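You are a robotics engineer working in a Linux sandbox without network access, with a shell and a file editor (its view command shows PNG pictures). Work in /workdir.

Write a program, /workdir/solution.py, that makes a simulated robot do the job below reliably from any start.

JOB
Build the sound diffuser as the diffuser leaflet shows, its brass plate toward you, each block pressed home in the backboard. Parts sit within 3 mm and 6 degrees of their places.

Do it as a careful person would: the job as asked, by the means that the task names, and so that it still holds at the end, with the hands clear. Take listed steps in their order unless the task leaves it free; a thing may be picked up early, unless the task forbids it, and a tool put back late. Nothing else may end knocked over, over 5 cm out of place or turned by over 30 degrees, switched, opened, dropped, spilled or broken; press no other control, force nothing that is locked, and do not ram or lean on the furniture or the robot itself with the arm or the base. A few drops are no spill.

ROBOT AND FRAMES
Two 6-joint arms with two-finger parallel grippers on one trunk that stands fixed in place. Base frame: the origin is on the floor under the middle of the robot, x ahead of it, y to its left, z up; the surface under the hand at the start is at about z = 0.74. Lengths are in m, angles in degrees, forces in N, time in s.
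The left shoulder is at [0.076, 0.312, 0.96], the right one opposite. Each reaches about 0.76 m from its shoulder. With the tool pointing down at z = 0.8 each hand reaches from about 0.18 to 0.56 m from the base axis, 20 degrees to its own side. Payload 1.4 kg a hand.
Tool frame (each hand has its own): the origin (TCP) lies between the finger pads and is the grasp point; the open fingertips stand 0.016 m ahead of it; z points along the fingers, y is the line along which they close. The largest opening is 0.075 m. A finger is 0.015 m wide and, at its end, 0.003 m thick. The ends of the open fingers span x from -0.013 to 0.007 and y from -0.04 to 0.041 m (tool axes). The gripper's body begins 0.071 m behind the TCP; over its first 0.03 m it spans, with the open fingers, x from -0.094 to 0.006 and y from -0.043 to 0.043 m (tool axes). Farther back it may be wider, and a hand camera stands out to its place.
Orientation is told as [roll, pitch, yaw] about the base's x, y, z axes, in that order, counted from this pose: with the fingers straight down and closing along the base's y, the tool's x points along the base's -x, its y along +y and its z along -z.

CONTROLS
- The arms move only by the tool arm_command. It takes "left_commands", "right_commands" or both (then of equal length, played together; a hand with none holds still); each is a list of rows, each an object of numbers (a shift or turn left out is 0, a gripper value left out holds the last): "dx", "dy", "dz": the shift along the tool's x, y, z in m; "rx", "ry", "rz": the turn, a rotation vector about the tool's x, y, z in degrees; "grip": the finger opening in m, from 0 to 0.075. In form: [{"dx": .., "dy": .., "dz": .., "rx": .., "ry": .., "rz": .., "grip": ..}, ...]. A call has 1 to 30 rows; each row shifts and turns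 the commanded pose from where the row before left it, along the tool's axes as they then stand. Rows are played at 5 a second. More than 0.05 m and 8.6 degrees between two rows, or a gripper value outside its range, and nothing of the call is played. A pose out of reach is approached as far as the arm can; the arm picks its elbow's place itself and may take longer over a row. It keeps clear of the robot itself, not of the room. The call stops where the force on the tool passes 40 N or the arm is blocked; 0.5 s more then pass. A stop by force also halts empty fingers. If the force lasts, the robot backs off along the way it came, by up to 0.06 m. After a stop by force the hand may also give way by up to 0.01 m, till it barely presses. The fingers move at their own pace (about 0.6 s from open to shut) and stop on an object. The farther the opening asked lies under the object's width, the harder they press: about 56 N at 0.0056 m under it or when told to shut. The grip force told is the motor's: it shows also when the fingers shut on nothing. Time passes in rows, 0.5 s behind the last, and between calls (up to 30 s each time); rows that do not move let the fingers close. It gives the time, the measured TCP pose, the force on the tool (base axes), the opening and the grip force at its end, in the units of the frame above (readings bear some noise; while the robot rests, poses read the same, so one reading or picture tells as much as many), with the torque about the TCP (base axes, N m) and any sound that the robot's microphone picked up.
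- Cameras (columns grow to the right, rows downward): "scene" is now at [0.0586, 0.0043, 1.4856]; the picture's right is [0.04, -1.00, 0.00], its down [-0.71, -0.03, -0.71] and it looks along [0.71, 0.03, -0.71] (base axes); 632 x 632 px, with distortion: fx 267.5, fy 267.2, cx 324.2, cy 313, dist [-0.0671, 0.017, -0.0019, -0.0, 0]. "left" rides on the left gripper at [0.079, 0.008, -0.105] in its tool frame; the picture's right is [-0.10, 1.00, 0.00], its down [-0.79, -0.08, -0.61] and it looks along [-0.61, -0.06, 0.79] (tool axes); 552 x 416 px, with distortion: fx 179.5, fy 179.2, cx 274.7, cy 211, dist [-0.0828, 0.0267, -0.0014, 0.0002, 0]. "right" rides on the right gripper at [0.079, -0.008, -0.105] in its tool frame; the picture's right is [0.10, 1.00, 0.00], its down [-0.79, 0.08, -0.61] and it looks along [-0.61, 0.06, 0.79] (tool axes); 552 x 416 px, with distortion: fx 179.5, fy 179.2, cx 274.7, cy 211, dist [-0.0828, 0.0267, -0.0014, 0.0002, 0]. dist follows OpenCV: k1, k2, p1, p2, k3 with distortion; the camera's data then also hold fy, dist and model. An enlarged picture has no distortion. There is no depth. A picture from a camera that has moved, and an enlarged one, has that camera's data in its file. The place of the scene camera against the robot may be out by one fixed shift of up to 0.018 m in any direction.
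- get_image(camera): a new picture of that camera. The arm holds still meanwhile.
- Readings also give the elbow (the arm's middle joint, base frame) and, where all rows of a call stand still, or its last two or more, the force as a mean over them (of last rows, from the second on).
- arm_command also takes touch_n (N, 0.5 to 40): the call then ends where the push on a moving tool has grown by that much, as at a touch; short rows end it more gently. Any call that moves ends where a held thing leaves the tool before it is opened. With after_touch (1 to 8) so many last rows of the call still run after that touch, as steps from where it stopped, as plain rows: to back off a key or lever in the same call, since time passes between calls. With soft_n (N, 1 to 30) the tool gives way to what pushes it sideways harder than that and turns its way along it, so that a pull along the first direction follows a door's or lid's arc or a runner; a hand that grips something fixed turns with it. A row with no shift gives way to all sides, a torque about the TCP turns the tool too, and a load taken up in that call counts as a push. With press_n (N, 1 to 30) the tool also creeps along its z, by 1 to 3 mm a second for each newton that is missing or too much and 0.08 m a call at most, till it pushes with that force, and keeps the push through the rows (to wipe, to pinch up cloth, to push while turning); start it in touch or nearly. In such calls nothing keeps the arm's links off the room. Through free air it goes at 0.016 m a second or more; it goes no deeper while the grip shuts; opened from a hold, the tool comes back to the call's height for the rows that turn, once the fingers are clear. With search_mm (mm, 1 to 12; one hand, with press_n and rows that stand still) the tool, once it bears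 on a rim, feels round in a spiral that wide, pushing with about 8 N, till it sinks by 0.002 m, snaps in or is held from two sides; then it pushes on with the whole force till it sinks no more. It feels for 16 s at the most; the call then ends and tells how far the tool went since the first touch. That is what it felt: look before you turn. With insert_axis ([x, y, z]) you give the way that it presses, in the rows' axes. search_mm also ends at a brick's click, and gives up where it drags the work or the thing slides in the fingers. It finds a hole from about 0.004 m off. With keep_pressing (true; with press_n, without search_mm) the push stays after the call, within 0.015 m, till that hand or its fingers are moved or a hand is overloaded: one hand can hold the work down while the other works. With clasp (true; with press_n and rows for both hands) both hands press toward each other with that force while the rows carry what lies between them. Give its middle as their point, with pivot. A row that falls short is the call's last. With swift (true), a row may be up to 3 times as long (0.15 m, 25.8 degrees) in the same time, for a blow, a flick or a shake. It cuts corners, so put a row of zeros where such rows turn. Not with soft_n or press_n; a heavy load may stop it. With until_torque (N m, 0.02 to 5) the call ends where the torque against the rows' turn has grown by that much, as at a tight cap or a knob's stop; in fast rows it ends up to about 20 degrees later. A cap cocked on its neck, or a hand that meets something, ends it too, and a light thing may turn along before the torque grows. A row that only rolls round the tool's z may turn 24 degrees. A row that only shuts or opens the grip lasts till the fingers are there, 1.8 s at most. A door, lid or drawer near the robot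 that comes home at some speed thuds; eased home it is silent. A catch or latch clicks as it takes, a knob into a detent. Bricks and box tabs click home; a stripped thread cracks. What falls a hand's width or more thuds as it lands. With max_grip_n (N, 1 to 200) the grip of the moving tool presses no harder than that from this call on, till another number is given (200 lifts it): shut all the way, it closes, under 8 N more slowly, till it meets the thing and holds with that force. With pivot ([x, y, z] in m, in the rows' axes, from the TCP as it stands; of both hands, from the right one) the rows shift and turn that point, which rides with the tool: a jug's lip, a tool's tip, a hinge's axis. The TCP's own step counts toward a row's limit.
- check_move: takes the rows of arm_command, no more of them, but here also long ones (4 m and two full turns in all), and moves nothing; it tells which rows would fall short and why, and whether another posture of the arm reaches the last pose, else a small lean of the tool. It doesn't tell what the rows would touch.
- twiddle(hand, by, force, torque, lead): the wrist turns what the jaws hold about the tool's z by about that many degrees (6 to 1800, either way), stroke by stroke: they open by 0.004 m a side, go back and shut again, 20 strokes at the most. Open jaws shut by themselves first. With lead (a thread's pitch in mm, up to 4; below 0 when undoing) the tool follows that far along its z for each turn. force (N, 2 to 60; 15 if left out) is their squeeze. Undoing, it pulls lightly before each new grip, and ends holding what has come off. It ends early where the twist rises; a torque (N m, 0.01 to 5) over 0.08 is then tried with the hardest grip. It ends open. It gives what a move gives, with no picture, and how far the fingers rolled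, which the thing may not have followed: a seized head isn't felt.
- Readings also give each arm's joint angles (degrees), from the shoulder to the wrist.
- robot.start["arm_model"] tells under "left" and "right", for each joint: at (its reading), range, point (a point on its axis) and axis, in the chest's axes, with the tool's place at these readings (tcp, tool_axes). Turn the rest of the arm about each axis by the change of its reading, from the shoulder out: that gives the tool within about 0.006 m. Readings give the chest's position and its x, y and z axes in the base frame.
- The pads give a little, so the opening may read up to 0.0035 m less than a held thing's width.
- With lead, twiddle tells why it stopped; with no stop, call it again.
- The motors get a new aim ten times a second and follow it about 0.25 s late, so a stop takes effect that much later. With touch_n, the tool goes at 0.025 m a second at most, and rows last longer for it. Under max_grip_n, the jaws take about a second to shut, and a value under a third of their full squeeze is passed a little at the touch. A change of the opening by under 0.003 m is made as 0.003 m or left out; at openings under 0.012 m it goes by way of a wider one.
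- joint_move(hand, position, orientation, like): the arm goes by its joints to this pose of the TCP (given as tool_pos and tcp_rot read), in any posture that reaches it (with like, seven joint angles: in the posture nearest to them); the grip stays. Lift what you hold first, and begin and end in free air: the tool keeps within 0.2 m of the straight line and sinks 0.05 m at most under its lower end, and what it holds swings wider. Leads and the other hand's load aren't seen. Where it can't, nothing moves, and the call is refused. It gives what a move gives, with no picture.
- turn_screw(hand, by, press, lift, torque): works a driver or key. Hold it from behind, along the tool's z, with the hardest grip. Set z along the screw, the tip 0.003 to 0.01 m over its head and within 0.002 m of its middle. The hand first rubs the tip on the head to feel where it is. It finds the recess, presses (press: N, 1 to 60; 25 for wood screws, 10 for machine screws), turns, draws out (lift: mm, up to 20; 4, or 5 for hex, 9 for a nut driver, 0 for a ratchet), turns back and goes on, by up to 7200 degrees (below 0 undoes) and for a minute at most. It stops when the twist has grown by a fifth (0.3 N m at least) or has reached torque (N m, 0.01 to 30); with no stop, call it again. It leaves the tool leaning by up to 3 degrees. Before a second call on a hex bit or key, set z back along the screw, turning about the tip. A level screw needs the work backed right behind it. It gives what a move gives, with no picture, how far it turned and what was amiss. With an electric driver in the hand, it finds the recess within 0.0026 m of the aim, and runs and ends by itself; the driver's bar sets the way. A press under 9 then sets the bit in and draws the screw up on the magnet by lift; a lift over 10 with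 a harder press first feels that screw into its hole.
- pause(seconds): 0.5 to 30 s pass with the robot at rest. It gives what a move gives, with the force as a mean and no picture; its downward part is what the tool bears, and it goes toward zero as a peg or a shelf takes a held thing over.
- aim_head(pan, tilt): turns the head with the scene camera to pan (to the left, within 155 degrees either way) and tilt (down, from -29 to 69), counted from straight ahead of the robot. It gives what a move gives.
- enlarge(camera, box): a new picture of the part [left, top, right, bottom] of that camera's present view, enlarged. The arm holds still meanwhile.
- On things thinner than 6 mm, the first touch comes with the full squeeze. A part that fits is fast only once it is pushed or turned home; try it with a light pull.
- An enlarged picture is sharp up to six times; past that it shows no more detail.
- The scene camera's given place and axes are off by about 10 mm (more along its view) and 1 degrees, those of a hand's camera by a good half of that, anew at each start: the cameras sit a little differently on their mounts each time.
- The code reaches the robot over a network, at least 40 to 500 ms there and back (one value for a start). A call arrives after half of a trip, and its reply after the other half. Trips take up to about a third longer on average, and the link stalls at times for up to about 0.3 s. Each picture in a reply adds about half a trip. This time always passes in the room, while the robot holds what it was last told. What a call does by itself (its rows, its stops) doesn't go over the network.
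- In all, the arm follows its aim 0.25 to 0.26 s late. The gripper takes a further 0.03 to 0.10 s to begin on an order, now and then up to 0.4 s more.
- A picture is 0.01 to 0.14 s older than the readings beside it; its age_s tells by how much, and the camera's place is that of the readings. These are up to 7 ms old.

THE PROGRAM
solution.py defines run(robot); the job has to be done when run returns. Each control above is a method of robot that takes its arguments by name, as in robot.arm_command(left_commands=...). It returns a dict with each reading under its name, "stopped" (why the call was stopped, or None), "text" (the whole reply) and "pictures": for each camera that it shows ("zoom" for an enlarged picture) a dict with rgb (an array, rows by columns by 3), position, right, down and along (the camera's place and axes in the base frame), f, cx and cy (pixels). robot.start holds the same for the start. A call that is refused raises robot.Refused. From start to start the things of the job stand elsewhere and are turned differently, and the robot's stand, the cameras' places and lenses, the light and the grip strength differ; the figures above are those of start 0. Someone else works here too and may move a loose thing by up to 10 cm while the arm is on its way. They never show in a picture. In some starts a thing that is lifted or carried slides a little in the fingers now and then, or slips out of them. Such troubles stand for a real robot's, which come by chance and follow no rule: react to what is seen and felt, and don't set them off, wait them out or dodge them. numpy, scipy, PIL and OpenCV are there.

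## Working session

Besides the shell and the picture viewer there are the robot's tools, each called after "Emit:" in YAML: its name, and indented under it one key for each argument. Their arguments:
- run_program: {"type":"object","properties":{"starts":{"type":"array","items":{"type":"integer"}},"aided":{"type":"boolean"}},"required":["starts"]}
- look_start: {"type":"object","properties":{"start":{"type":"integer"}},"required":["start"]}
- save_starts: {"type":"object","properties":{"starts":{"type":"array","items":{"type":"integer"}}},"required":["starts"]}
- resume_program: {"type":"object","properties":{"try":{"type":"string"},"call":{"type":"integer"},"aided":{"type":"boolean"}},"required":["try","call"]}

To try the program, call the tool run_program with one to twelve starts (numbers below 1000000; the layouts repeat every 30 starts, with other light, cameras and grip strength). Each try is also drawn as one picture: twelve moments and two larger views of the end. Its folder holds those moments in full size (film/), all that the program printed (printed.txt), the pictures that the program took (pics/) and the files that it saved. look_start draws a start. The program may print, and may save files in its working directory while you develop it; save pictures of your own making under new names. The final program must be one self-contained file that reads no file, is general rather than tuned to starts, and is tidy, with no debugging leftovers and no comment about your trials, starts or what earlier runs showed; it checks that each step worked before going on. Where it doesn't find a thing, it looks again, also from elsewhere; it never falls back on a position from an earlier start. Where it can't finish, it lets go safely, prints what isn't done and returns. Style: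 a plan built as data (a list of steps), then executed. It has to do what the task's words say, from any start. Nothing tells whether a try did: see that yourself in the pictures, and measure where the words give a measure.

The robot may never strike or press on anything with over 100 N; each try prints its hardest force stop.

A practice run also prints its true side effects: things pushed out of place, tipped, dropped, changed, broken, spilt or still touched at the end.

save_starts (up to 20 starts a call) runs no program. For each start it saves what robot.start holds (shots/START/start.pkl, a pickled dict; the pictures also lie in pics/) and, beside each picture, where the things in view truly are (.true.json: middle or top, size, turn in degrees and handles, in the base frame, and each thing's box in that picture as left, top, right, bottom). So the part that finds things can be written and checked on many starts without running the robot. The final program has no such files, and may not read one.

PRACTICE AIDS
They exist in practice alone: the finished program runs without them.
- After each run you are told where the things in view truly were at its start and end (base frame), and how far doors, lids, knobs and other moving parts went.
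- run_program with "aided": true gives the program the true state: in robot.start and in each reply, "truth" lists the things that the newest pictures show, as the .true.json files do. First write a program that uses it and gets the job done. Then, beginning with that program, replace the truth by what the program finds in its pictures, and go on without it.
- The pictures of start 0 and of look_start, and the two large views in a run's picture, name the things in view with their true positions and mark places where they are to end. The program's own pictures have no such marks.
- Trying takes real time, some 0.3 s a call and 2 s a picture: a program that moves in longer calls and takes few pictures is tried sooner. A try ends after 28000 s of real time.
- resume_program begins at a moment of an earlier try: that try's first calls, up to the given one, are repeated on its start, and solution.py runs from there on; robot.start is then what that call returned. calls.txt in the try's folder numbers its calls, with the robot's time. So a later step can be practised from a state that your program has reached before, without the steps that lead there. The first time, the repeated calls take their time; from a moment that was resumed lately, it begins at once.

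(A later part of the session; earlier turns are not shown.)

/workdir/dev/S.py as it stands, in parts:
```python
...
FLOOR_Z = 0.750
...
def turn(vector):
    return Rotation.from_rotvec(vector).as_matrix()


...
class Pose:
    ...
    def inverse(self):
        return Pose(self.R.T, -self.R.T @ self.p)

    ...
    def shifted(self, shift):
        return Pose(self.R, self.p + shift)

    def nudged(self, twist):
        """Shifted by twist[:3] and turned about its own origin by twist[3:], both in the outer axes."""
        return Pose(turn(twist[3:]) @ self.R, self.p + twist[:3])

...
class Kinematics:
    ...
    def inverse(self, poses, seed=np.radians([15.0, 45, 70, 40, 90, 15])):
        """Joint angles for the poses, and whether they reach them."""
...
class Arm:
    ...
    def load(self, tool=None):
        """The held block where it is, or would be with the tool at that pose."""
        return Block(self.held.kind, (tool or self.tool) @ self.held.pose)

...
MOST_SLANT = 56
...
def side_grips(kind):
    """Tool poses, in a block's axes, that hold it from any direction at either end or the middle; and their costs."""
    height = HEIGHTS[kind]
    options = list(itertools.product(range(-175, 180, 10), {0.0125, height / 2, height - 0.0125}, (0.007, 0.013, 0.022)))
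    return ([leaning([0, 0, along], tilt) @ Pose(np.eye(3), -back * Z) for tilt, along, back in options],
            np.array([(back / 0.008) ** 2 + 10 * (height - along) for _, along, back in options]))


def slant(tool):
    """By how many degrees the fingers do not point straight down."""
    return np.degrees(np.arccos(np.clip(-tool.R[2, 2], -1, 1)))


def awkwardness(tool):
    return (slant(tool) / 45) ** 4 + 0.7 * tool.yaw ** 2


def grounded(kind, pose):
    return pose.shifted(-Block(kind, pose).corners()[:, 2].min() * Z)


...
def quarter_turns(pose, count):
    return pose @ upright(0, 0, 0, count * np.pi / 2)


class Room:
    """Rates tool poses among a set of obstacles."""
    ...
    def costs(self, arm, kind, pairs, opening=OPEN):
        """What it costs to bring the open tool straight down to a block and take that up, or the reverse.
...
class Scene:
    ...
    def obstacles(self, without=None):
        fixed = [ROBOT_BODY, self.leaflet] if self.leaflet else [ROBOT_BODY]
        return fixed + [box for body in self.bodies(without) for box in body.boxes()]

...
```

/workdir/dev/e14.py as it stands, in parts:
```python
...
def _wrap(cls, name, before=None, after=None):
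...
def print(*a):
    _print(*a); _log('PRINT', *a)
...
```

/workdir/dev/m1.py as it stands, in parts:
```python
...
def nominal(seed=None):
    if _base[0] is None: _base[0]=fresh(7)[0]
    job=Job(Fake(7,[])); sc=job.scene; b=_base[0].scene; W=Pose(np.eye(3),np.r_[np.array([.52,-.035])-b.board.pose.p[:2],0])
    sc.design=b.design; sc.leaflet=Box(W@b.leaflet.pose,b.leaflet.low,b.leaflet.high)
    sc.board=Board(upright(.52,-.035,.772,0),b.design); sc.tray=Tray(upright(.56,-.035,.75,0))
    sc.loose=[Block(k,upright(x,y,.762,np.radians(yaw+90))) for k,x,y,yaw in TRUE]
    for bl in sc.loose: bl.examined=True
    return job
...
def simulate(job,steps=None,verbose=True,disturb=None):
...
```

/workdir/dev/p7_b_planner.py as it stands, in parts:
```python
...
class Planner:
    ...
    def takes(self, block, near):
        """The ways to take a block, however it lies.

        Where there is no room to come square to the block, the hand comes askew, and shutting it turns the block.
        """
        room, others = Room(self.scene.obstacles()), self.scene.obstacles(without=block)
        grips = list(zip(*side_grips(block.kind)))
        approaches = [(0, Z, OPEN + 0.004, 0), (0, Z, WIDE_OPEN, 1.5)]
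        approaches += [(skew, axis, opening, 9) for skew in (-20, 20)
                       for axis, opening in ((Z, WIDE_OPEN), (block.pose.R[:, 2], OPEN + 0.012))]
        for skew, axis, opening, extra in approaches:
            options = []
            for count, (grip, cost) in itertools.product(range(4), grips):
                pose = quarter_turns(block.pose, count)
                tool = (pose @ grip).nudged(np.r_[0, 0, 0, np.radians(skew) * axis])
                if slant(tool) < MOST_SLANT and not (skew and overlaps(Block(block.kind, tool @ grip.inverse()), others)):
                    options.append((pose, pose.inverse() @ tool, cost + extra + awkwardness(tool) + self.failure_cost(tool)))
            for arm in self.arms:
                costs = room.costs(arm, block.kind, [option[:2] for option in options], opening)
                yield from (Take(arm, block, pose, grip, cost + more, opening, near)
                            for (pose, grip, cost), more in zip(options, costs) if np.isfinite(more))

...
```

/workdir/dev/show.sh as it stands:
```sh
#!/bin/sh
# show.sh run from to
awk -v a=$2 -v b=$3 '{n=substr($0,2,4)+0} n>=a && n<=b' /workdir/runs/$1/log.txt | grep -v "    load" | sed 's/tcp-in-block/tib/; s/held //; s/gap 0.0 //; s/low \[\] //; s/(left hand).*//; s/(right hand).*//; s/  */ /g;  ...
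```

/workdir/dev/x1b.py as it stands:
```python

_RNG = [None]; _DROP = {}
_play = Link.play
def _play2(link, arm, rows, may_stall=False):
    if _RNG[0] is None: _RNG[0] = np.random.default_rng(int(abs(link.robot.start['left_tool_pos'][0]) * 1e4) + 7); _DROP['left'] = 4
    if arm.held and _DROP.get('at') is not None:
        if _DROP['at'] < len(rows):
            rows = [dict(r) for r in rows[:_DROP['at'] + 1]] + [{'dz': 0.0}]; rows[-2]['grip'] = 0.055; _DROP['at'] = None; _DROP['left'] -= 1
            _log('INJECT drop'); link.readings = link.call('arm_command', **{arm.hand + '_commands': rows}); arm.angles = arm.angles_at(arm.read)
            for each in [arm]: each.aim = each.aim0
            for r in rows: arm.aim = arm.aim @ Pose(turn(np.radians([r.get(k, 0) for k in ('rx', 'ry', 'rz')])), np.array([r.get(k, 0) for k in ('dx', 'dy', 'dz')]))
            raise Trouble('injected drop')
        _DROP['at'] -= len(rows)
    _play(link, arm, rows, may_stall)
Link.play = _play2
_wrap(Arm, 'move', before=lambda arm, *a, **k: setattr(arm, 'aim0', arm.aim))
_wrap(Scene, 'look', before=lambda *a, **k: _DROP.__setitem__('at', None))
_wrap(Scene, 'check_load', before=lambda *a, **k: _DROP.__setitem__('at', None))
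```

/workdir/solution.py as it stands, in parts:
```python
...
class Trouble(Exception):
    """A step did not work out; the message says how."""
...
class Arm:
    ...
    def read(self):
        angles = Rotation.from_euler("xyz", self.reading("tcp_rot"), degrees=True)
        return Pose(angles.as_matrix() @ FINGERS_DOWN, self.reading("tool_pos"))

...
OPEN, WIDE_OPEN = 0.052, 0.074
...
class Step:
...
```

```bash
cd /workdir/dev; cat > m10.py <<'E'
from m1 import *
import S
job=nominal(); sc=job.scene; pl=job.planner; simulate(job,steps=13); b=sc.loose[0]
def takes(block,skew,opening,shift=0):
    room=Room(sc.obstacles()); grips=list(zip(*side_grips(block.kind))); options=[]
    for count,(grip,cost) in itertools.product(range(4),grips):
        pose=quarter_turns(block.pose,count); tool=(pose@grip).nudged(np.r_[0,0,0,np.radians(skew)*block.pose.R[:,2]])
        if slant(tool)<MOST_SLANT: options.append((pose,pose.inverse()@tool,cost+awkwardness(tool)))
    return min((room.costs(arm,block.kind,[o[:2] for o in options],opening)+[o[2] for o in options]).min() for arm in job.arms)
V=[(0,.052),(0,.056),(10,.052),(10,.056),(15,.056),(20,.056),(20,.060),(20,.064),(30,.064)]
print(V)
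for mid,axis in [((x,.1045),0) for x in (.46,.5,.53,.57,.6)]+[((x,-.1745),0) for x in (.46,.5,.53,.57,.6)]+[((.4225,y),90) for y in (-.1,-.03,.03)]:
    R=turn(np.radians(axis)*Z)@turn(np.pi/2*Y); b.pose=grounded(b.kind,Pose(R,-R[:,2]*b.height/2)).shifted(np.r_[mid,FLOOR_Z])
    print(mid,[round(float(min(takes(b,s*skew,o) for s in (-1,1))),1) for skew,o in V],flush=True)
E
export OMP_NUM_THREADS=1 OPENBLAS_NUM_THREADS=1; python3 m10.py
```

```text
[(0, 0.052), (0, 0.056), (10, 0.052), (10, 0.056), (15, 0.056), (20, 0.056), (20, 0.06), (20, 0.064), (30, 0.064)]
(0.46, 0.1045) [2.7, 2.6, 4.1, 2.7, 4.2, 6.7, 6.1, 4.6, 10.7]
(0.5, 0.1045) [13.4, 15.4, 11.0, 10.5, 8.0, 8.6, 11.1, 16.8, 15.6]
(0.53, 0.1045) [inf, inf, 11.0, 13.5, 8.2, 9.1, inf, inf, inf]
(0.57, 0.1045) [inf, inf, 13.6, inf, 8.6, 8.4, 8.8, 10.8, 16.5]
(0.6, 0.1045) [10.1, 10.1, 4.6, 4.6, 6.8, 8.4, 5.9, 5.9, 16.5]
(0.46, -0.1745) [2.7, 2.6, 4.1, 2.7, 4.2, 6.7, 6.1, 4.6, 10.7]
(0.5, -0.1745) [13.2, 15.4, 10.6, 10.5, 7.8, 7.9, 8.4, 10.4, 15.6]
(0.53, -0.1745) [13.5, inf, 10.7, 11.0, 8.2, 8.2, 6.2, 8.7, 16.9]
(0.57, -0.1745) [inf, inf, 11.4, 11.4, 8.4, 8.2, 8.2, 9.8, 16.5]
(0.6, -0.1745) [8.3, 8.3, 3.8, 3.8, 6.4, 8.4, 5.9, 5.9, 16.5]
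(0.4225, -0.1) [15.2, 17.2, 12.7, 12.2, 9.5, 9.6, 12.8, 18.5, 17.4]
(0.4225, -0.03) [inf, inf, 14.8, inf, 9.5, 10.8, inf, inf, inf]
(0.4225, 0.03) [14.4, 16.4, 11.9, 12.3, 9.5, 9.5, 12.1, 17.7, 16.6]
```

```bash
cd /workdir/dev; python3 - <<'E'
def sub(f,a,b):
    s=open(f).read(); assert s.count(a)==1,(f,a,s.count(a)); open(f,'w').write(s.replace(a,b))
sub('p7_b_planner.py',"""        approaches = [(0, Z, OPEN + 0.004, 0), (0, Z, WIDE_OPEN, 1.5)]
        approaches += [(skew, axis, opening, 9) for skew in (-20, 20)
                       for axis, opening in ((Z, WIDE_OPEN), (block.pose.R[:, 2], OPEN + 0.012))]
""","""        approaches = [(0, Z, OPEN + 0.004, 0), (0, Z, WIDE_OPEN, 1.5)]
        for way in (-1, 1):
            approaches += [(15 * way, block.pose.R[:, 2], OPEN + 0.004, 6), (20 * way, Z, WIDE_OPEN, 9)]
""")
E
cat > x2.py <<'E'

_PEND = [False]; _FORCE = [0]
def _arm_drop(r, dt, job, take):
    if not take.block.standing: _FORCE[0] = 0
    _DROP['at'] = int(_RNG[0].integers(3, 10)) if _PEND[0] and take.near is None else None
    if _DROP['at'] is not None: _PEND[0] = False; _FORCE[0] = 1
_wrap(Job, 'pick', after=_arm_drop)
_tk = Planner.takes
def _tk2(self, block, near):
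    takes = list(_tk(self, block, near))
    rolled = [t for t in takes if abs(t.grip.R[1, 1]) < 0.99 and t.opening < 0.06]
    if _FORCE[0] and not block.standing and not block.put_down and rolled: return rolled
    return takes
Planner.takes = _tk2
_as = assembly
def assembly(job):
    steps = _as(job); out = []
    for k in (0, 4, 8, 11, 12):
        out += [Step('arm', lambda: (_PEND.__setitem__(0, True), _FORCE.__setitem__(0, 0))), steps[k]]
    return out + [steps[-2]]
E
python3 - <<'E'
s=open('/workdir/dev/x1.py').read()
s=s.replace("""            raise Trouble('injected drop')""","""            if link.readings['stopped']:
                for each in link.arms: each.aim = each.read
                arm.aim_checks = np.zeros(6)
            raise Trouble('injected drop')""")
open('/workdir/dev/x1.py','w').write(s)
E
sed -e '/^def _arm_drop/,/^_wrap(Job, .pick/d' x1.py > x1b.py; cat tail.py x1b.py x2.py > e14.py; ./build.sh e14.py; python3 -c "import ast;ast.parse(open('../solution.py').read())"
```

```text
(no output)
```

Emit:
run_program:
  starts: [2,5,11,12]
  aided: true

```text
start 2: the program ran to its end; ended at 457 s after 263 calls; force stops 0; side effects: none; picture: runs/028_start2/film.png
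truly, at the start (base frame, m): short block middle [0.45, 0.22, 0.768], turned -93.0 degrees; tall block middle [0.61, -0.29, 0.793], turned -93.0 degrees; medium block middle [0.53, -0.215, 0.781], turned -91.0 degrees; tall block middle [0.51, 0.295, 0.793], turned -90.0 degrees; short block middle [0.45, -0.215, 0.768], turned -89.0 degrees; medium block middle [0.45, 0.145, 0.781], turned -83.0 degrees; extra tall block middle [0.53, 0.22, 0.806], turned -86.0 degrees; short block middle [0.53, 0.145, 0.768], turned -88.0 degrees; extra tall block middle [0.51, -0.365, 0.806], turned -83.0 degrees; tall block middle [0.45, -0.29, 0.793], turned -94.0 degrees; short block middle [0.61, 0.145, 0.768], turned -95.0 degrees; extra tall block middle [0.61, 0.22, 0.806], turned -88.0 degrees; medium block middle [0.61, -0.215, 0.781], turned -96.0 degrees; tall block middle [0.53, -0.29, 0.793], turned -97.0 degrees; diffuser backboard middle [0.52, -0.035, 0.761], turned -90.0 degrees; diffuser tray middle [0.56, -0.035, 0.751], turned -90.0 degrees
truly, at the end (base frame, m): short block middle [0.45, 0.22, 0.768], turned -93.0 degrees; tall block middle [0.562, -0.119, 0.804], turned -90.0 degrees; medium block middle [0.53, -0.215, 0.781], turned -91.0 degrees; tall block middle [0.51, 0.295, 0.793], turned -90.0 degrees; short block middle [0.45, -0.215, 0.768], turned -89.0 degrees; medium block middle [0.45, 0.145, 0.781], turned -83.0 degrees; extra tall block middle [0.519, 0.007, 0.816], turned -89.0 degrees; short block middle [0.532, 0.185, 0.77], turned -98.0 degrees; extra tall block middle [0.51, -0.365, 0.806], turned -83.0 degrees; tall block middle [0.45, -0.29, 0.793], turned -94.0 degrees; short block middle [0.561, 0.007, 0.779], turned -90.0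 degrees; extra tall block middle [0.561, -0.035, 0.816], turned 0.0 degrees; medium block middle [0.561, -0.077, 0.791], turned -90.0 degrees; tall block middle [0.53, -0.29, 0.793], turned -97.0 degrees; reel deck zero button middle [0.258, 0.625, 0.894], slid to -0.0 (shut 0.0, open 0.002); reel deck stop button middle [0.216, 0.625, 0.894], slid to -0.0 (shut 0.0, open 0.002)
truly, parts that move: reel deck zero button slides from 0 (shut) to 2 (open) mm: -0 at the start, -0 to -0 on the way, -0 at the end; reel deck stop button slides from 0 (shut) to 2 (open) mm: -0 at the start, -0 to -0 on the way, -0 at the end
Seat the short block of row 1, column 2: injected drop
Seat the medium block of row 1, column 4: injected drop
Seat the tall block of row 1, column 5: injected drop
Seat the extra tall block of row 1, column 3: injected drop
Seat the extra tall block of row 2, column 2: injected drop
The diffuser is built.

start 5: the program ran to its end; ended at 535 s after 275 calls; force stops 0; side effects: none; picture: runs/028_start5/film.png
truly, at the start (base frame, m): short block middle [0.45, 0.22, 0.768], turned -93.0 degrees; tall block middle [0.61, -0.29, 0.793], turned -93.0 degrees; medium block middle [0.53, -0.215, 0.781], turned -91.0 degrees; tall block middle [0.51, 0.295, 0.793], turned -90.0 degrees; short block middle [0.45, -0.215, 0.768], turned -89.0 degrees; medium block middle [0.45, 0.145, 0.781], turned -83.0 degrees; extra tall block middle [0.53, 0.22, 0.806], turned -86.0 degrees; short block middle [0.53, 0.145, 0.768], turned -88.0 degrees; extra tall block middle [0.51, -0.365, 0.806], turned -83.0 degrees; tall block middle [0.45, -0.29, 0.793], turned -94.0 degrees; short block middle [0.61, 0.145, 0.768], turned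 -95.0 degrees; extra tall block middle [0.61, 0.22, 0.806], turned -88.0 degrees; medium block middle [0.61, -0.215, 0.781], turned -96.0 degrees; tall block middle [0.53, -0.29, 0.793], turned -97.0 degrees; diffuser backboard middle [0.52, -0.035, 0.761], turned -90.0 degrees; diffuser tray middle [0.56, -0.035, 0.751], turned -90.0 degrees
truly, at the end (base frame, m): short block middle [0.561, 0.007, 0.779], turned -90.0 degrees; tall block middle [0.561, -0.119, 0.804], turned -91.0 degrees; medium block middle [0.561, -0.077, 0.791], turned -90.0 degrees; tall block middle [0.51, 0.295, 0.793], turned -90.0 degrees; short block middle [0.45, -0.216, 0.768], turned -89.0 degrees; medium block middle [0.45, 0.145, 0.781], turned -83.0 degrees; extra tall block middle [0.586, 0.109, 0.785], turned -99.0 degrees; short block middle [0.532, 0.155, 0.768], turned -67.0 degrees; extra tall block middle [0.519, 0.007, 0.816], turned -90.0 degrees; tall block middle [0.36, -0.448, 0.783], turned -90.0 degrees; short block middle [0.661, 0.083, 0.768], turned -95.0 degrees; extra tall block middle [0.561, -0.035, 0.816], turned -90.0 degrees; medium block middle [0.365, -0.096, 0.771], turned -90.0 degrees; tall block middle [0.53, -0.29, 0.793], turned -97.0 degrees; reel deck zero button middle [0.258, 0.625, 0.894], slid to -0.0 (shut 0.0, open 0.002); reel deck stop button middle [0.216, 0.625, 0.894], slid to -0.0 (shut 0.0, open 0.002)
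truly, parts that move: reel deck zero button slides from 0 (shut) to 2 (open) mm: -0 at the start, -0 to -0 on the way, -0 at the end; reel deck stop button slides from 0 (shut) to 2 (open) mm: -0 at the start, -0 to -0 on the way, -0 at the end
Seat the short block of row 1, column 2: injected drop
Seat the short block of row 1, column 2: the short block is not where it was
Seat the medium block of row 1, column 4: injected drop
Seat the tall block of row 1, column 5: injected drop
Seat the extra tall block of row 1, column 3: injected drop
Seat the extra tall block of row 2, column 2: injected drop
The diffuser is built.

start 11: the program ran to its end; ended at 658 s after 364 calls; force stops 0; side effects: none; picture: runs/028_start11/film.png
truly, at the start (base frame, m): short block middle [0.45, 0.22, 0.768], turned -93.0 degrees; tall block middle [0.61, -0.29, 0.793], turned -93.0 degrees; medium block middle [0.53, -0.215, 0.781], turned -91.0 degrees; tall block middle [0.51, 0.295, 0.793], turned -90.0 degrees; short block middle [0.45, -0.215, 0.768], turned -89.0 degrees; medium block middle [0.45, 0.145, 0.781], turned -83.0 degrees; extra tall block middle [0.53, 0.22, 0.806], turned -86.0 degrees; short block middle [0.53, 0.145, 0.768], turned -88.0 degrees; extra tall block middle [0.51, -0.365, 0.806], turned -83.0 degrees; tall block middle [0.45, -0.29, 0.793], turned -94.0 degrees; short block middle [0.61, 0.145, 0.768], turned -95.0 degrees; extra tall block middle [0.61, 0.22, 0.806], turned -88.0 degrees; medium block middle [0.61, -0.215, 0.781], turned -96.0 degrees; tall block middle [0.53, -0.29, 0.793], turned -97.0 degrees; reel deck zero button middle [0.258, 0.625, 0.894], slid to -0.0 (shut 0.0, open 0.002); reel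 deck stop button middle [0.216, 0.625, 0.894], slid to -0.0 (shut 0.0, open 0.002)
truly, at the end (base frame, m): short block middle [0.45, 0.22, 0.768], turned -93.0 degrees; tall block middle [0.365, -0.211, 0.783], turned 90.0 degrees; medium block middle [0.561, -0.077, 0.791], turned -90.0 degrees; tall block middle [0.51, 0.295, 0.793], turned -90.0 degrees; short block middle [0.45, -0.215, 0.768], turned -89.0 degrees; medium block middle [0.45, 0.145, 0.781], turned -83.0 degrees; extra tall block middle [0.519, 0.007, 0.816], turned -89.0 degrees; short block middle [0.53, 0.144, 0.768], turned -87.0 degrees; extra tall block middle [0.51, -0.365, 0.806], turned -83.0 degrees; tall block middle [0.562, -0.119, 0.804], turned -90.0 degrees; short block middle [0.561, 0.007, 0.779], turned -89.0 degrees; extra tall block middle [0.561, -0.035, 0.816], turned -90.0 degrees; medium block middle [0.365, -0.093, 0.771], turned -1.0 degrees; tall block middle [0.53, -0.29, 0.793], turned -97.0 degrees; reel deck zero button middle [0.258, 0.625, 0.894], slid to -0.0 (shut 0.0, open 0.002); reel deck stop button middle [0.216, 0.625, 0.894], slid to -0.0 (shut 0.0, open 0.002)
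truly, parts that move: reel deck zero button slides from 0 (shut) to 2 (open) mm: -0 at the start, -0 to -0 on the way, -0 at the end; reel deck stop button slides from 0 (shut) to 2 (open) mm: -0 at the start, -0 to -0 on the way, -0 at the end
Seat the short block of row 1, column 2: injected drop
Seat the medium block of row 1, column 4: injected drop
Seat the tall block of row 1, column 5: injected drop
Seat the tall block of row 1, column 5: the fingers did not get hold of the tall block
Seat the tall block of row 1, column 5: the fingers did not get hold of the tall block
Seat the tall block of row 1, column 5: the fingers did not get hold of the tall block
Seat the extra tall block of row 1, column 3: injected drop
Seat the extra tall block of row 2, column 2: injected drop
The diffuser is built.

start 12: the program ran to its end; ended at 485 s after 269 calls; force stops 0; side effects: none; picture: runs/028_start12/film.png
truly, at the start (base frame, m): short block middle [0.45, 0.22, 0.768], turned -93.0 degrees; tall block middle [0.61, -0.29, 0.793], turned -93.0 degrees; medium block middle [0.53, -0.215, 0.781], turned -91.0 degrees; tall block middle [0.51, 0.295, 0.793], turned -90.0 degrees; short block middle [0.45, -0.215, 0.768], turned -89.0 degrees; medium block middle [0.45, 0.145, 0.781], turned -83.0 degrees; extra tall block middle [0.53, 0.22, 0.806], turned -86.0 degrees; short block middle [0.53, 0.145, 0.768], turned -88.0 degrees; extra tall block middle [0.51, -0.365, 0.806], turned -83.0 degrees; tall block middle [0.45, -0.29, 0.793], turned -94.0 degrees; short block middle [0.61, 0.145, 0.768], turned -95.0 degrees; extra tall block middle [0.61, 0.22, 0.806], turned -88.0 degrees; medium block middle [0.61, -0.215, 0.781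], turned -96.0 degrees; tall block middle [0.53, -0.29, 0.793], turned -97.0 degrees; reel deck zero button middle [0.258, 0.625, 0.894], slid to -0.0 (shut 0.0, open 0.002); reel deck stop button middle [0.216, 0.625, 0.894], slid to -0.0 (shut 0.0, open 0.002)
truly, at the end (base frame, m): short block middle [0.45, 0.22, 0.768], turned -93.0 degrees; tall block middle [0.56, -0.119, 0.804], turned -90.0 degrees; medium block middle [0.53, -0.215, 0.781], turned -91.0 degrees; tall block middle [0.51, 0.295, 0.793], turned -90.0 degrees; short block middle [0.45, -0.215, 0.768], turned -89.0 degrees; medium block middle [0.45, 0.145, 0.781], turned -83.0 degrees; extra tall block middle [0.518, 0.007, 0.816], turned 1.0 degrees; short block middle [0.532, 0.125, 0.771], turned -94.0 degrees; extra tall block middle [0.51, -0.365, 0.806], turned -83.0 degrees; tall block middle [0.363, -0.449, 0.783], turned -90.0 degrees; extra tall block middle [0.56, -0.035, 0.816], turned -90.0 degrees; medium block middle [0.56, -0.077, 0.791], turned -90.0 degrees; tall block middle [0.53, -0.29, 0.793], turned -97.0 degrees; reel deck zero button middle [0.258, 0.625, 0.894], slid to -0.0 (shut 0.0, open 0.002); reel deck stop button middle [0.216, 0.625, 0.894], slid to -0.0 (shut 0.0, open 0.002); reel deck play button middle [0.174, 0.625, 0.894], slid to -0.0 (shut 0.0, open 0.002)
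truly, parts that move: reel deck zero button slides from 0 (shut) to 2 (open) mm: -0 at the start, -0 to -0 on the way, -0 at the end; reel deck stop button slides from 0 (shut) to 2 (open) mm: -0 at the start, -0 to -0 on the way, -0 at the end; reel deck play button slides from 0 (shut) to 2 (open) mm: -0 at the start, -0 to -0 on the way, -0 at the end
Seat the short block of row 1, column 2: injected drop
Seat the medium block of row 1, column 4: injected drop
Seat the tall block of row 1, column 5: injected drop
Seat the extra tall block of row 1, column 3: injected drop
Seat the extra tall block of row 2, column 2: injected drop
The diffuser is built.
```

```bash
cd /workdir; for s in 2 5 11 12; do echo == $s; grep 'ODD\|examine\|PRINT\|choose.*FALLEN.*near [-0-9]' runs/028_start$s/log.txt | sed -e 's/FALLEN/F/g; s/[(),]//g; s/'"'"'//g; s/  */ /g; s/ open 0.05599*4/ .056/; s/Seat the.*column .: //' | cut -c1-165; done
```

```text
== 2
[ 25 40.5] PRINT injected drop
[ 28 45.4] ODD short block [0.612 0.143 0.768] yaw -94.0 tilt 0
[ 32 53.1] examine 1.3s s 624 148 762 -4 -> s 625 148 762 -5 
[ 62 102.7] PRINT injected drop
[ 65 107.5] ODD medium block [0.606 -0.215 0.781] yaw -97.0 tilt 0
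[ 69 114.6] examine 1.3s m 619 -211 762 83 -> m 619 -211 762 83 
[ 94 149.5] PRINT injected drop
[ 96 152.8] ODD tall block [0.582 -0.198 0.793] yaw -91.0 tilt 0
[ 100 160.5] examine 1.5s t 595 -194 762 -1 -> t 594 -193 762 -1 
[ 133 207.8] PRINT injected drop
[ 136 212.0] ODD extra tall block [0.609 0.149 0.77] yaw -61.0 tilt 90
[ 140 219.8] examine 1.6s e F [621 147 770] [0.03 -1.0 -0.0] -> e F [622 147 770] [0.03 -1.0 -0.0] 
[ 140 219.8] choose extra tall 0 2 2.8s left e F [622 147 770] [0.03 -1.0 -0.0] yaw -88 slant 29 z [0.25 -0.41 -0.88] tib [-6.3 0. 47. ] .056 cost 23.9 near -0.03
[ 155 266.0] ODD extra tall block [0.354 0.443 0.76] yaw 1.0 tilt 90
[ 155 266.0] examine 1.4s e F [375 450 760] [1.0 0.0 0.0] -> e F [371 448 760] [1.0 0.02 0.0] 
[ 155 266.0] choose extra tall 0 2 2.9s left e F [371 448 760] [1.0 0.02 0.0] yaw 1 slant 35 z [-0.57 -0.01 -0.82] tib [-5.7 0. 16.5] .056 cost 5.5 near -0.03
[ 171 298.4] ODD extra tall block [0.366 -0.037 0.796] yaw -3.0 tilt 0
[ 171 298.4] examine 1.5s e 375 -30 752 0 -> e 379 -33 752 -2 
[ 214 364.6] PRINT injected drop
[ 216 368.1] ODD extra tall block [0.53 0.092 0.79] yaw -90.0 tilt 59
[ 216 368.1] ODD short block [0.532 0.185 0.77] yaw -98.0 tilt 90
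[ 220 379.2] examine 1.6s e F [541 91 795] [-0.07 -0.85 0.53] -> e F [543 91 793] [-0.06 -0.85 0.51] 
[ 222 382.9] examine 1.4s s F [545 196 770] [0.06 1.0 0.0] -> s F [545 196 770] [0.07 1.0 0.0] 
[ 222 382.9] choose extra tall 1 1 2.8s right e F [543 91 793] [-0.06 -0.85 0.52] yaw 95 slant 36 z [0.17 0.56 -0.81] tib [ 5.5 -0. 99.3] .056 cost 21.0 near 0.01
[ 240 418.1] ODD extra tall block [0.363 -0.144 0.796] yaw -90.0 tilt 0
[ 240 418.1] examine 1.5s e 375 -150 752 90 -> e 377 -139 752 91 
[ 263 456.5] PRINT The diffuser is built.
== 5
[ 26 45.7] PRINT injected drop
[ 29 50.9] ODD short block [0.614 0.145 0.768] yaw -94.0 tilt 0
[ 33 59.0] examine 1.4s s 633 137 762 -4 -> s 634 137 762 -5 
[ 37 65.0] ODD short block [0.656 0.083 0.768] yaw -96.0 tilt 0
[ 37 65.0] PRINT the short block is not where it was
[ 44 81.2] examine 1.5s s 674 75 762 -4 -> s 676 75 762 -6 
[ 70 127.8] PRINT injected drop
[ 73 132.9] ODD medium block [0.632 -0.185 0.77] yaw -108.0 tilt 90
[ 77 141.2] examine 1.6s m F [656 -195 770] [0.95 -0.32 -0.0] -> m F [658 -195 770] [0.95 -0.31 -0.0] 
[ 77 141.2] choose medium 0 3 2.5s right m F [658 -195 770] [0.95 -0.31 -0.0] yaw -18 slant 38 z [0.61 0.02 -0.79] tib [-5.7 -0. 33.5] .056 cost 21.2 near -0.08
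[ 94 208.2] ODD medium block [0.35 -0.218 0.76] yaw -90.0 tilt 90
[ 94 208.2] examine 1.4s m F [380 -221 760] [1.0 0.0 0.0] -> m F [376 -225 760] [1.0 0.0 0.0] 
[ 109 239.5] ODD tall block [0.36 -0.448 0.783] yaw -90.0 tilt 0
[ 109 239.5] examine 1.5s t 379 -461 752 0 -> t 378 -456 752 1 
[ 109 239.5] choose medium 0 3 3.0s right m F [375 -224 760] [1.0 0.0 0.0] yaw 0 slant 25 z [-0.42 -0.0 -0.91] tib [-6.3 0. 40.5] .056 cost 6.8 near -0.08
[ 124 268.8] ODD medium block [0.365 -0.096 0.771] yaw -90.0 tilt 0
[ 124 268.8] examine 1.6s m 380 -101 752 0 -> m 385 -103 752 0 
[ 161 333.5] PRINT injected drop
[ 163 336.9] ODD tall block [0.585 -0.2 0.793] yaw -91.0 tilt 0
[ 167 344.8] examine 1.5s t 604 -208 762 -1 -> t 605 -207 762 -1 
[ 197 392.3] PRINT injected drop
[ 199 396.1] ODD extra tall block [0.6 0.151 0.806] yaw -90.0 tilt 0
[ 203 404.4] examine 1.9s e 619 144 762 0 -> e 619 144 762 0 
[ 237 456.3] PRINT injected drop
[ 239 459.9] ODD extra tall block [0.586 0.109 0.785] yaw -99.0 tilt 67
[ 239 459.9] ODD short block [0.532 0.155 0.768] yaw -67.0 tilt 0
[ 239 459.9] ODD short block [0.661 0.083 0.769] yaw -94.0 tilt 0
[ 275 534.7] PRINT The diffuser is built.
== 11
[ 24 38.4] PRINT injected drop
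[ 27 43.1] ODD short block [0.601 0.147 0.768] yaw -95.0 tilt 0
[ 31 50.9] examine 1.5s s 611 147 762 -4 -> s 611 146 762 -5 
[ 58 95.7] PRINT injected drop
[ 61 100.3] ODD medium block [0.616 -0.118 0.782] yaw 0.0 tilt 52
[ 65 107.6] examine 1.8s m F [621 -117 788] [-0.72 0.33 0.61] -> m F [623 -117 786] [-0.72 0.33 0.61] 
[ 65 107.6] choose medium 0 3 3.2s right m F [623 -117 786] [-0.72 0.33 0.61] yaw -24 slant 47 z [0.67 -0.31 -0.68] tib [ 0.6 -0. 44.5] .056 cost 11.7 near -0.08
[ 82 136.4] ODD medium block [0.365 -0.093 0.771] yaw -1.0 tilt 0
[ 82 136.4] examine 1.5s m 373 -95 752 0 -> m 377 -95 752 0 
[ 107 172.1] PRINT injected drop
[ 110 176.0] ODD tall block [0.595 -0.272 0.77] yaw 63.0 tilt 90
[ 114 183.3] examine 1.4s t F [607 -280 770] [-0.01 -1.0 -0.0] -> t F [608 -278 770] [-0.01 -1.0 -0.0] 
[ 114 183.3] choose tall 0 4 2.9s right t F [608 -278 770] [-0.01 -1.0 -0.0] yaw 89 slant 16 z [0.26 0.08 -0.96] tib [ 7. 0. 13.1] .056 cost 24.0 near -0.12
[ 129 224.1] ODD tall block [0.369 -0.391 0.76] yaw -180.0 tilt 90
[ 129 224.1] examine 1.5s t F [375 -395 760] [-1.0 0.0 0.0] -> t F [376 -393 760] [-1.0 -0.01 -0.0] 
[ 129 224.1] choose tall 0 4 4.3s right t F [376 -393 760] [-1.0 -0.01 -0.0] yaw 1 slant 45 z [0.71 0.01 -0.71] tib [ 4.9 0. 42.4] .056 cost 8.2 near -0.12
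[ 137 242.7] PRINT the fingers did not get hold of the tall block
[ 144 252.7] examine 1.4s t F [375 -396 760] [-1.0 -0.01 -0.0] -> t F [376 -392 760] [-1.0 -0.01 -0.0] 
[ 144 252.7] choose tall 0 4 4.0s right t F [376 -392 760] [-1.0 -0.01 -0.0] yaw 0 slant 25 z [0.42 0.0 -0.91] tib [ 6.3 0. 65.5] .056 cost 9.8 near -0.12
[ 152 270.9] PRINT the fingers did not get hold of the tall block
[ 159 280.3] examine 1.4s t F [375 -396 760] [-1.0 -0.01 -0.0] -> t F [376 -392 760] [-1.0 -0.01 -0.0] 
[ 159 280.3] choose tall 0 4 3.8s right t F [376 -392 760] [-1.0 -0.01 -0.0] yaw 1 slant 45 z [0.71 0.01 -0.71] tib [ 4.9 0. 17.4] .056 cost 8.7 near -0.12
[ 167 298.5] PRINT the fingers did not get hold of the tall block
[ 174 308.6] examine 1.4s t F [375 -396 760] [-1.0 -0.01 -0.0] -> t F [376 -392 760] [-1.0 -0.01 -0.0] 
[ 174 308.6] choose tall 0 4 3.9s right t F [376 -392 760] [-1.0 -0.01 -0.0] yaw 1 slant 25 z [0.42 0.0 -0.91] tib [ 6.3 0. 40.5] .056 cost 10.5 near -0.12
[ 189 338.7] ODD tall block [0.365 -0.211 0.783] yaw 90.0 tilt 0
[ 189 338.7] examine 1.6s t 374 -215 752 -90 -> t 377 -213 752 -90 
[ 223 392.1] PRINT injected drop
[ 225 395.7] ODD extra tall block [0.665 0.111 0.77] yaw -91.0 tilt 90
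[ 229 403.5] examine 1.6s e F [681 111 770] [1.0 -0.01 0.0] -> e F [682 111 770] [1.0 -0.0 0.0] 
[ 229 403.5] choose extra tall 0 2 3.1s left e F [682 111 770] [1.0 -0.0 0.0] yaw -0 slant 38 z [0.57 -0.21 -0.79] tib [-10.6 0. 42.5] .056 cost 25.0 near -0.04
[ 245 446.4] ODD extra tall block [0.355 0.441 0.76] yaw -90.0 tilt 90
[ 245 446.4] examine 1.6s e F [370 445 760] [1.0 0.0 0.0] -> e F [369 440 760] [1.0 0.02 0.0] 
[ 245 446.4] choose extra tall 0 2 3.4s left e F [369 440 760] [1.0 0.02 0.0] yaw 1 slant 35 z [-0.57 -0.01 -0.82] tib [-5.7 -0. 16.5] .056 cost 6.2 near -0.04
[ 262 476.2] ODD extra tall block [0.364 0.027 0.796] yaw -90.0 tilt 0
[ 262 476.2] examine 1.5s e 373 25 752 0 -> e 375 25 752 0 
[ 295 526.7] PRINT injected drop
[ 297 529.8] ODD extra tall block [0.588 0.159 0.77] yaw -154.0 tilt 90
[ 301 536.8] examine 1.3s e F [600 154 770] [0.45 -0.9 -0.0] -> e F [600 153 770] [0.45 -0.89 -0.01] 
[ 301 536.8] choose extra tall 1 1 2.6s left e F [600 153 770] [0.45 -0.89 -0.01] yaw -63 slant 29 z [0.4 -0.26 -0.88] tib [-11.8 0. 82. ] .056 cost 21.4 near 0.01
[ 316 577.4] ODD extra tall block [0.357 0.44 0.76] yaw -90.0 tilt 90
[ 316 577.4] examine 1.3s e F [370 445 760] [1.0 0.0 0.0] -> e F [371 438 760] [1.0 0.0 0.0] 
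[ 316 577.4] choose extra tall 1 1 3.0s left e F [371 438 760] [1.0 0.0 0.0] yaw 0 slant 35 z [-0.57 -0.0 -0.82] tib [-5.7 0. 16.5] .056 cost 5.7 near 0.01
[ 331 606.8] ODD extra tall block [0.364 0.029 0.796] yaw -92.0 tilt 0
[ 331 606.8] examine 1.5s e 373 25 752 0 -> e 375 27 752 -2 
[ 364 658.2] PRINT The diffuser is built.
== 12
[ 25 41.3] PRINT injected drop
[ 28 46.3] ODD short block [0.612 0.143 0.768] yaw -95.0 tilt 0
[ 32 54.0] examine 1.4s s 629 146 762 -4 -> s 630 145 762 -5 
[ 59 100.3] PRINT injected drop
[ 62 105.1] ODD medium block [0.643 -0.162 0.77] yaw -85.0 tilt 90
[ 66 112.5] examine 1.5s m F [668 -160 770] [1.0 0.08 0.0] -> m F [669 -160 770] [1.0 0.08 0.0] 
[ 66 112.5] choose medium 0 3 2.3s right m F [669 -160 770] [1.0 0.08 0.0] yaw 5 slant 38 z [0.55 0.26 -0.79] tib [-10.6 0. 5. ] .056 cost 20.7 near -0.08
[ 83 171.1] ODD medium block [0.355 -0.216 0.76] yaw -91.0 tilt 90
[ 83 171.1] examine 1.4s m F [381 -212 760] [1.0 0.0 0.0] -> m F [381 -216 760] [1.0 -0.01 0.0] 
[ 98 200.7] ODD tall block [0.363 -0.449 0.783] yaw -90.0 tilt 0
[ 98 200.7] examine 1.4s t 382 -452 752 0 -> t 384 -449 752 1 
[ 98 200.7] choose medium 0 3 2.7s right m F [381 -215 760] [1.0 -0.01 0.0] yaw -1 slant 25 z [-0.42 0.01 -0.91] tib [-6.3 -0. 40.5] .056 cost 6.8 near -0.08
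[ 115 230.5] ODD medium block [0.361 -0.093 0.771] yaw -90.0 tilt 0
[ 115 230.5] examine 1.4s m 380 -92 752 0 -> m 381 -92 752 0 
[ 141 271.9] PRINT injected drop
[ 144 276.1] ODD tall block [0.608 -0.29 0.793] yaw -93.0 tilt 0
[ 148 283.4] examine 1.4s t 628 -290 762 -4 -> t 629 -289 762 -2 
[ 181 333.0] PRINT injected drop
[ 183 336.7] ODD extra tall block [0.589 0.111 0.806] yaw -91.0 tilt 0
[ 187 344.7] examine 1.9s e 607 113 762 -1 -> e 607 113 762 0 
[ 224 398.8] PRINT injected drop
[ 226 401.9] ODD extra tall block [0.489 0.054 0.792] yaw -23.0 tilt 90
[ 226 401.9] ODD short block [0.532 0.125 0.771] yaw -94.0 tilt 60
[ 230 413.1] examine 1.8s e F [506 49 792] [-0.38 -0.93 -0.0] -> e F [506 48 792] [-0.38 -0.92 -0.0] 
[ 232 417.5] examine 1.6s s F [743 141 773] [-0.43 -0.58 0.69] -> s F [771 92 770] [0.22 -0.89 -0.4] 
[ 232 417.5] choose extra tall 1 1 4.2s left e F [506 48 792] [-0.38 -0.92 -0.0] yaw 68 slant 47 z [0.44 0.58 -0.68] tib [ 4.9 0. 17.4] .056 cost 17.7 near 0.01
[ 247 450.9] ODD extra tall block [0.364 0.091 0.796] yaw 0.0 tilt 0
[ 247 450.9] examine 1.5s e 378 88 752 90 -> e 383 91 752 90 
[ 269 484.5] PRINT The diffuser is built.
```

```bash
cd /workdir; dev/show.sh 028_start11 130 138 190; echo; dev/show.sh 028_start5 237 256 330 | grep -v '  move'; ls runs/028_start5/pics | tail -32 | tr '\n' ' '
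```

```text
[130 232.1] move right 1 to [371.1 -392.9 897. ] miss [-1.1 -0.6 1.1] F [1.7 -0.3 0.7] gap 0.0563 
[131 232.1] look right 0.2s sup 0.89 n 251 err [-3.2 -1.5 0.8] [0.2 -0.1 0.4] 
[132 234.7] move right 1 to [371. -392.8 805.4] miss [-3.4 2.2 -4.2] F [0.5 0.4 1.6] gap 0.0563 
[133 234.7] look right 0.2s sup 0.84 n 197 err [-2.4 -0.2 0.9] [0.2 -0.6 0.4] 
[134 236.8] move right 1 to [370.8 -392.7 765.6] miss [-4.6 2.1 -4.8] F [0.1 0.6 1.4] gap 0.0563 
[135 238.8] move right 1 to [370.8 -392.7 764.6] miss [5.8 -3.4 5. ] F [0.1 0.1 -1.2] gap 0.0563 
[136 240.9] move right 1 to [370.8 -392.7 764.6] miss [-4.4 2.8 -5.3] F [-0.5 0. 2.4] gap 0.0563 
[137 242.7] move right 1 to [370.8 -392.7 764.6] miss [5.9 -3.6 4.2] F [-0.5 0.6 -1.8] gap 0.0563 
[137 242.7] PRINT Seat the tall block of row 1, column 5: the fingers did not get hold of the tall block
[137 242.7] regroup
[138 244.6] move right 1 to [376.7 -396.4 897. ] miss [8.4 -6.2 11.9] F [0. 0.8 -0.6] gap 0.0563 

[237 456.3] PRINT Seat the extra tall block of row 2, column 2: injected drop
[237 456.3] regroup
[238 459.9] move left 5 to [300. 400. 1000.] miss [-0.2 1.4 -1.6] F [-0.3 -0.9 -1.6] gap 0.0554 
[239 459.9] ODD extra tall block [0.586, 0.109, 0.785] yaw -99.0 tilt 67
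[239 459.9] ODD short block [0.532, 0.155, 0.768] yaw -67.0 tilt 0
[239 459.9] ODD short block [0.661, 0.083, 0.769] yaw -94.0 tilt 0
[241 459.9] find_loose 3.6s []
[243 459.9] find_loose 3.8s []
[243 459.9] survey 7.8s board [538.9 -42.5 772. ] -0.1 [('e', 530, -373, 762, 7), ('m', 471, 138, 762, 7), ('t', 549, -298, 762, 82), ('s', 551, 137, 762, 2), ('t', 531, 288, 762, 1), ('s', 470, -224, 762, 0), ('s', 675, 76, 762, -6), ('t', 378, -456, 752, 1), ('m', 385, -103, 752, 0)] lacking {'extra tall': 1}
[243 459.9] search_by_hand
[244 472.5] move left 3 to [519.4 227.6 962. ] miss [2.5 -2.1 0.9] F [-4.4 0.3 -1.5] gap 0.0554 
[245 472.5] look left 0.3s sup 0.78 n 226 err [28.8 -5. 4. ] [-0.2 -0.3 0.6] low [('short block', 14, 0.36)] 
[245 472.5] find_loose 1.4s []
[246 477.4] move left 2 to [439.4 257.7 962. ] miss [-0.7 0.2 3.2] F [2.4 0.3 0.1] gap 0.0554 
[247 477.4] look left 0.2s sup 0.87 n 227 err [26.9 -9.5 4. ] [0.1 -0.3 0.3] 
[247 477.4] find_loose 1.3s []
[248 481.6] move left 3 to [300. 400. 1000.] miss [-2. 3. 3.8] F [1.3 -0.1 0.1] gap 0.0554 
[249 484.6] move right 3 to [518.4 -312.4 962. ] miss [-0.9 -1. -0.1] F [-3.1 0.4 -1.3] gap 0.0525 
[250 484.6] look right 0.2s sup 0.86 n 255 err [17.4 -9.3 1.7] [0.6 -0.2 -0.5] 
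[250 484.6] find_loose 1.4s []
[251 489.5] move right 2 to [438.4 -342.3 962. ] miss [-2.5 1.6 0.4] F [2.9 0.6 0.1] gap 0.0525 
[252 489.5] look right 0.2s sup 0.88 n 323 err [17.9 -4.1 1.8] [0.1 -0.5 0. ] 
[252 489.5] find_loose 1.2s []
[253 493.2] move right 2 to [300. -400. 1000.] miss [-1.9 -0.9 2.8] F [0.8 0.4 1. ] gap 0.0525 
[253 493.2] choose ('extra tall', (1, 1)) 0.2s right ('e', 530, -373, 762, 7) yaw 7 slant 40 z [0.64, 0.07, -0.77] tib [-5. 0. 90.] open 0.052 cost 4.0 near None
[253 493.2] pick
[254 496.0] move right 3 to [524.6 -373.2 909.7] miss [-0.1 -0.3 -1.7] F [-1.6 -0.3 -0.3] gap 0.0525 
[255 496.0] look right 0.2s sup 0.94 n 187 err [16. -7. 0.5] [0.3 -0.2 -0.5] 
[256 497.9] move right 1 to [524.9 -373.5 887.7] miss [-2.3 -0.2 -4.2] F [0.5 -0.1 0.6] gap 0.0525 
269_zoom.json 269_zoom.png 276_zoom.json 276_zoom.png 277_zoom.json 277_zoom.png 278_zoom.json 278_zoom.png 279_zoom.json 279_zoom.png 280_zoom.json 280_zoom.png 282_zoom.json 282_zoom.png 285_zoom.json 285_zoom.png 288_zoom.json 288_zoom.png 290_zoom.json 290_zoom.png 293_zoom.json 293_zoom.png 295_zoom.json 295_zoom.png 301_zoom.json 301_zoom.png 303_zoom.json 303_zoom.png 305_zoom.json 305_zoom.png 307_zoom.json 307_zoom.png 
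```

```bash
cd /workdir/dev; cat > g7.py <<'E'
import pickle,glob,numpy as np
np.set_printoptions(precision=2,suppress=True,linewidth=200)
M=[]
for f in sorted(glob.glob('../runs/02[4678]_*/moves.pkl')):
    M+=[dict(m,run=f.split('/')[2]) for m in pickle.load(open(f,'rb')) if m.get('free',True) and m.get('rests',1) and m['count']==1]
print(len(M))
A=np.degrees([m['after'] for m in M]); B=np.degrees([m['before'] for m in M]); G=np.degrees([m['aimed'] for m in M]); H=np.array([bool(m['held']) for m in M])
for j in range(6):
    way=A[:,j]-B[:,j]; print('joint',j)
    for by in (1,2):
        edges=np.percentile(A[:,by],[0,3,10,25,50,75,90,100]); row=[]
        for lo,hi in zip(edges,edges[1:]):
            k=(A[:,by]>=lo)&(A[:,by]<=hi)&~H
            up=(G-A)[k&(way>.5),j]; dn=(G-A)[k&(way<-.5),j]
            row.append(f'{lo:.0f}-{hi:.0f}: {np.median(up) if len(up) else np.nan:+.2f}/{np.median(dn) if len(dn) else np.nan:+.2f}')
        print('  by',by,' | '.join(row))
E
python3 g7.py
```

```text
1578
joint 0
  by 1 -25--7: +0.44/-0.23 | -7-18: +0.31/-0.33 | 18-31: +0.28/-0.29 | 31-43: +0.27/-0.18 | 43-50: +0.27/-0.33 | 50-55: +0.25/-0.19 | 55-72: +0.28/-0.35
  by 2 34-49: +0.02/-0.38 | 49-57: +0.31/-0.09 | 57-63: +0.16/-0.19 | 63-72: +0.28/-0.25 | 72-101: +0.28/-0.29 | 101-122: +0.36/-0.30 | 122-168: +0.33/-0.30
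joint 1
  by 1 -25--7: +0.77/-0.73 | -7-18: +0.99/-1.06 | 18-31: +1.10/-1.31 | 31-43: +1.20/-1.40 | 43-50: +1.30/-1.06 | 50-55: +1.36/-1.42 | 55-72: +1.33/-1.16
  by 2 34-49: +1.33/-1.24 | 49-57: +1.48/-0.78 | 57-63: +1.27/-0.91 | 63-72: +1.37/-1.29 | 72-101: +1.24/-1.41 | 101-122: +1.13/-0.81 | 122-168: +0.96/-1.10
joint 2
  by 1 -25--7: +0.88/-1.20 | -7-18: +0.71/-1.18 | 18-31: +0.67/-0.78 | 31-43: +0.72/-1.12 | 43-50: +0.68/-1.53 | 50-55: +0.70/-0.85 | 55-72: +0.60/-0.73
  by 2 34-49: +0.51/-1.64 | 49-57: +1.04/-1.11 | 57-63: +0.71/-1.50 | 63-72: +0.63/-1.08 | 72-101: +0.72/-1.07 | 101-122: +0.73/-1.20 | 122-168: +0.69/-0.76
joint 3
  by 1 -25--7: +1.33/-1.17 | -7-18: +1.18/-1.14 | 18-31: +0.65/-1.02 | 31-43: +0.89/-1.01 | 43-50: +1.04/-0.96 | 50-55: +0.98/-0.89 | 55-72: +0.78/-0.84
  by 2 34-49: +1.27/-0.98 | 49-57: +1.04/-0.90 | 57-63: +0.53/-0.98 | 63-72: +1.04/-0.91 | 72-101: +0.87/-0.96 | 101-122: +1.26/-1.06 | 122-168: +0.60/-1.11
joint 4
  by 1 -25--7: +0.86/-0.60 | -7-18: +0.78/-0.66 | 18-31: +0.67/-0.49 | 31-43: +0.70/-0.63 | 43-50: +0.75/-0.61 | 50-55: +0.74/-0.56 | 55-72: +0.67/-0.58
  by 2 34-49: +1.15/-0.74 | 49-57: +1.00/-0.81 | 57-63: +0.86/-0.68 | 63-72: +0.54/-0.49 | 72-101: +0.67/-0.61 | 101-122: +0.77/-0.59 | 122-168: +0.75/-0.55
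joint 5
  by 1 -25--7: +0.85/-0.59 | -7-18: +0.53/-0.63 | 18-31: +0.57/-0.59 | 31-43: +0.53/-0.58 | 43-50: +0.61/-0.55 | 50-55: +0.60/-0.62 | 55-72: +0.56/-0.59
  by 2 34-49: +0.55/-0.16 | 49-57: +0.69/-0.58 | 57-63: +0.56/-0.62 | 63-72: +0.56/-0.69 | 72-101: +0.55/-0.57 | 101-122: +0.76/-0.58 | 122-168: +0.53/-0.61
```

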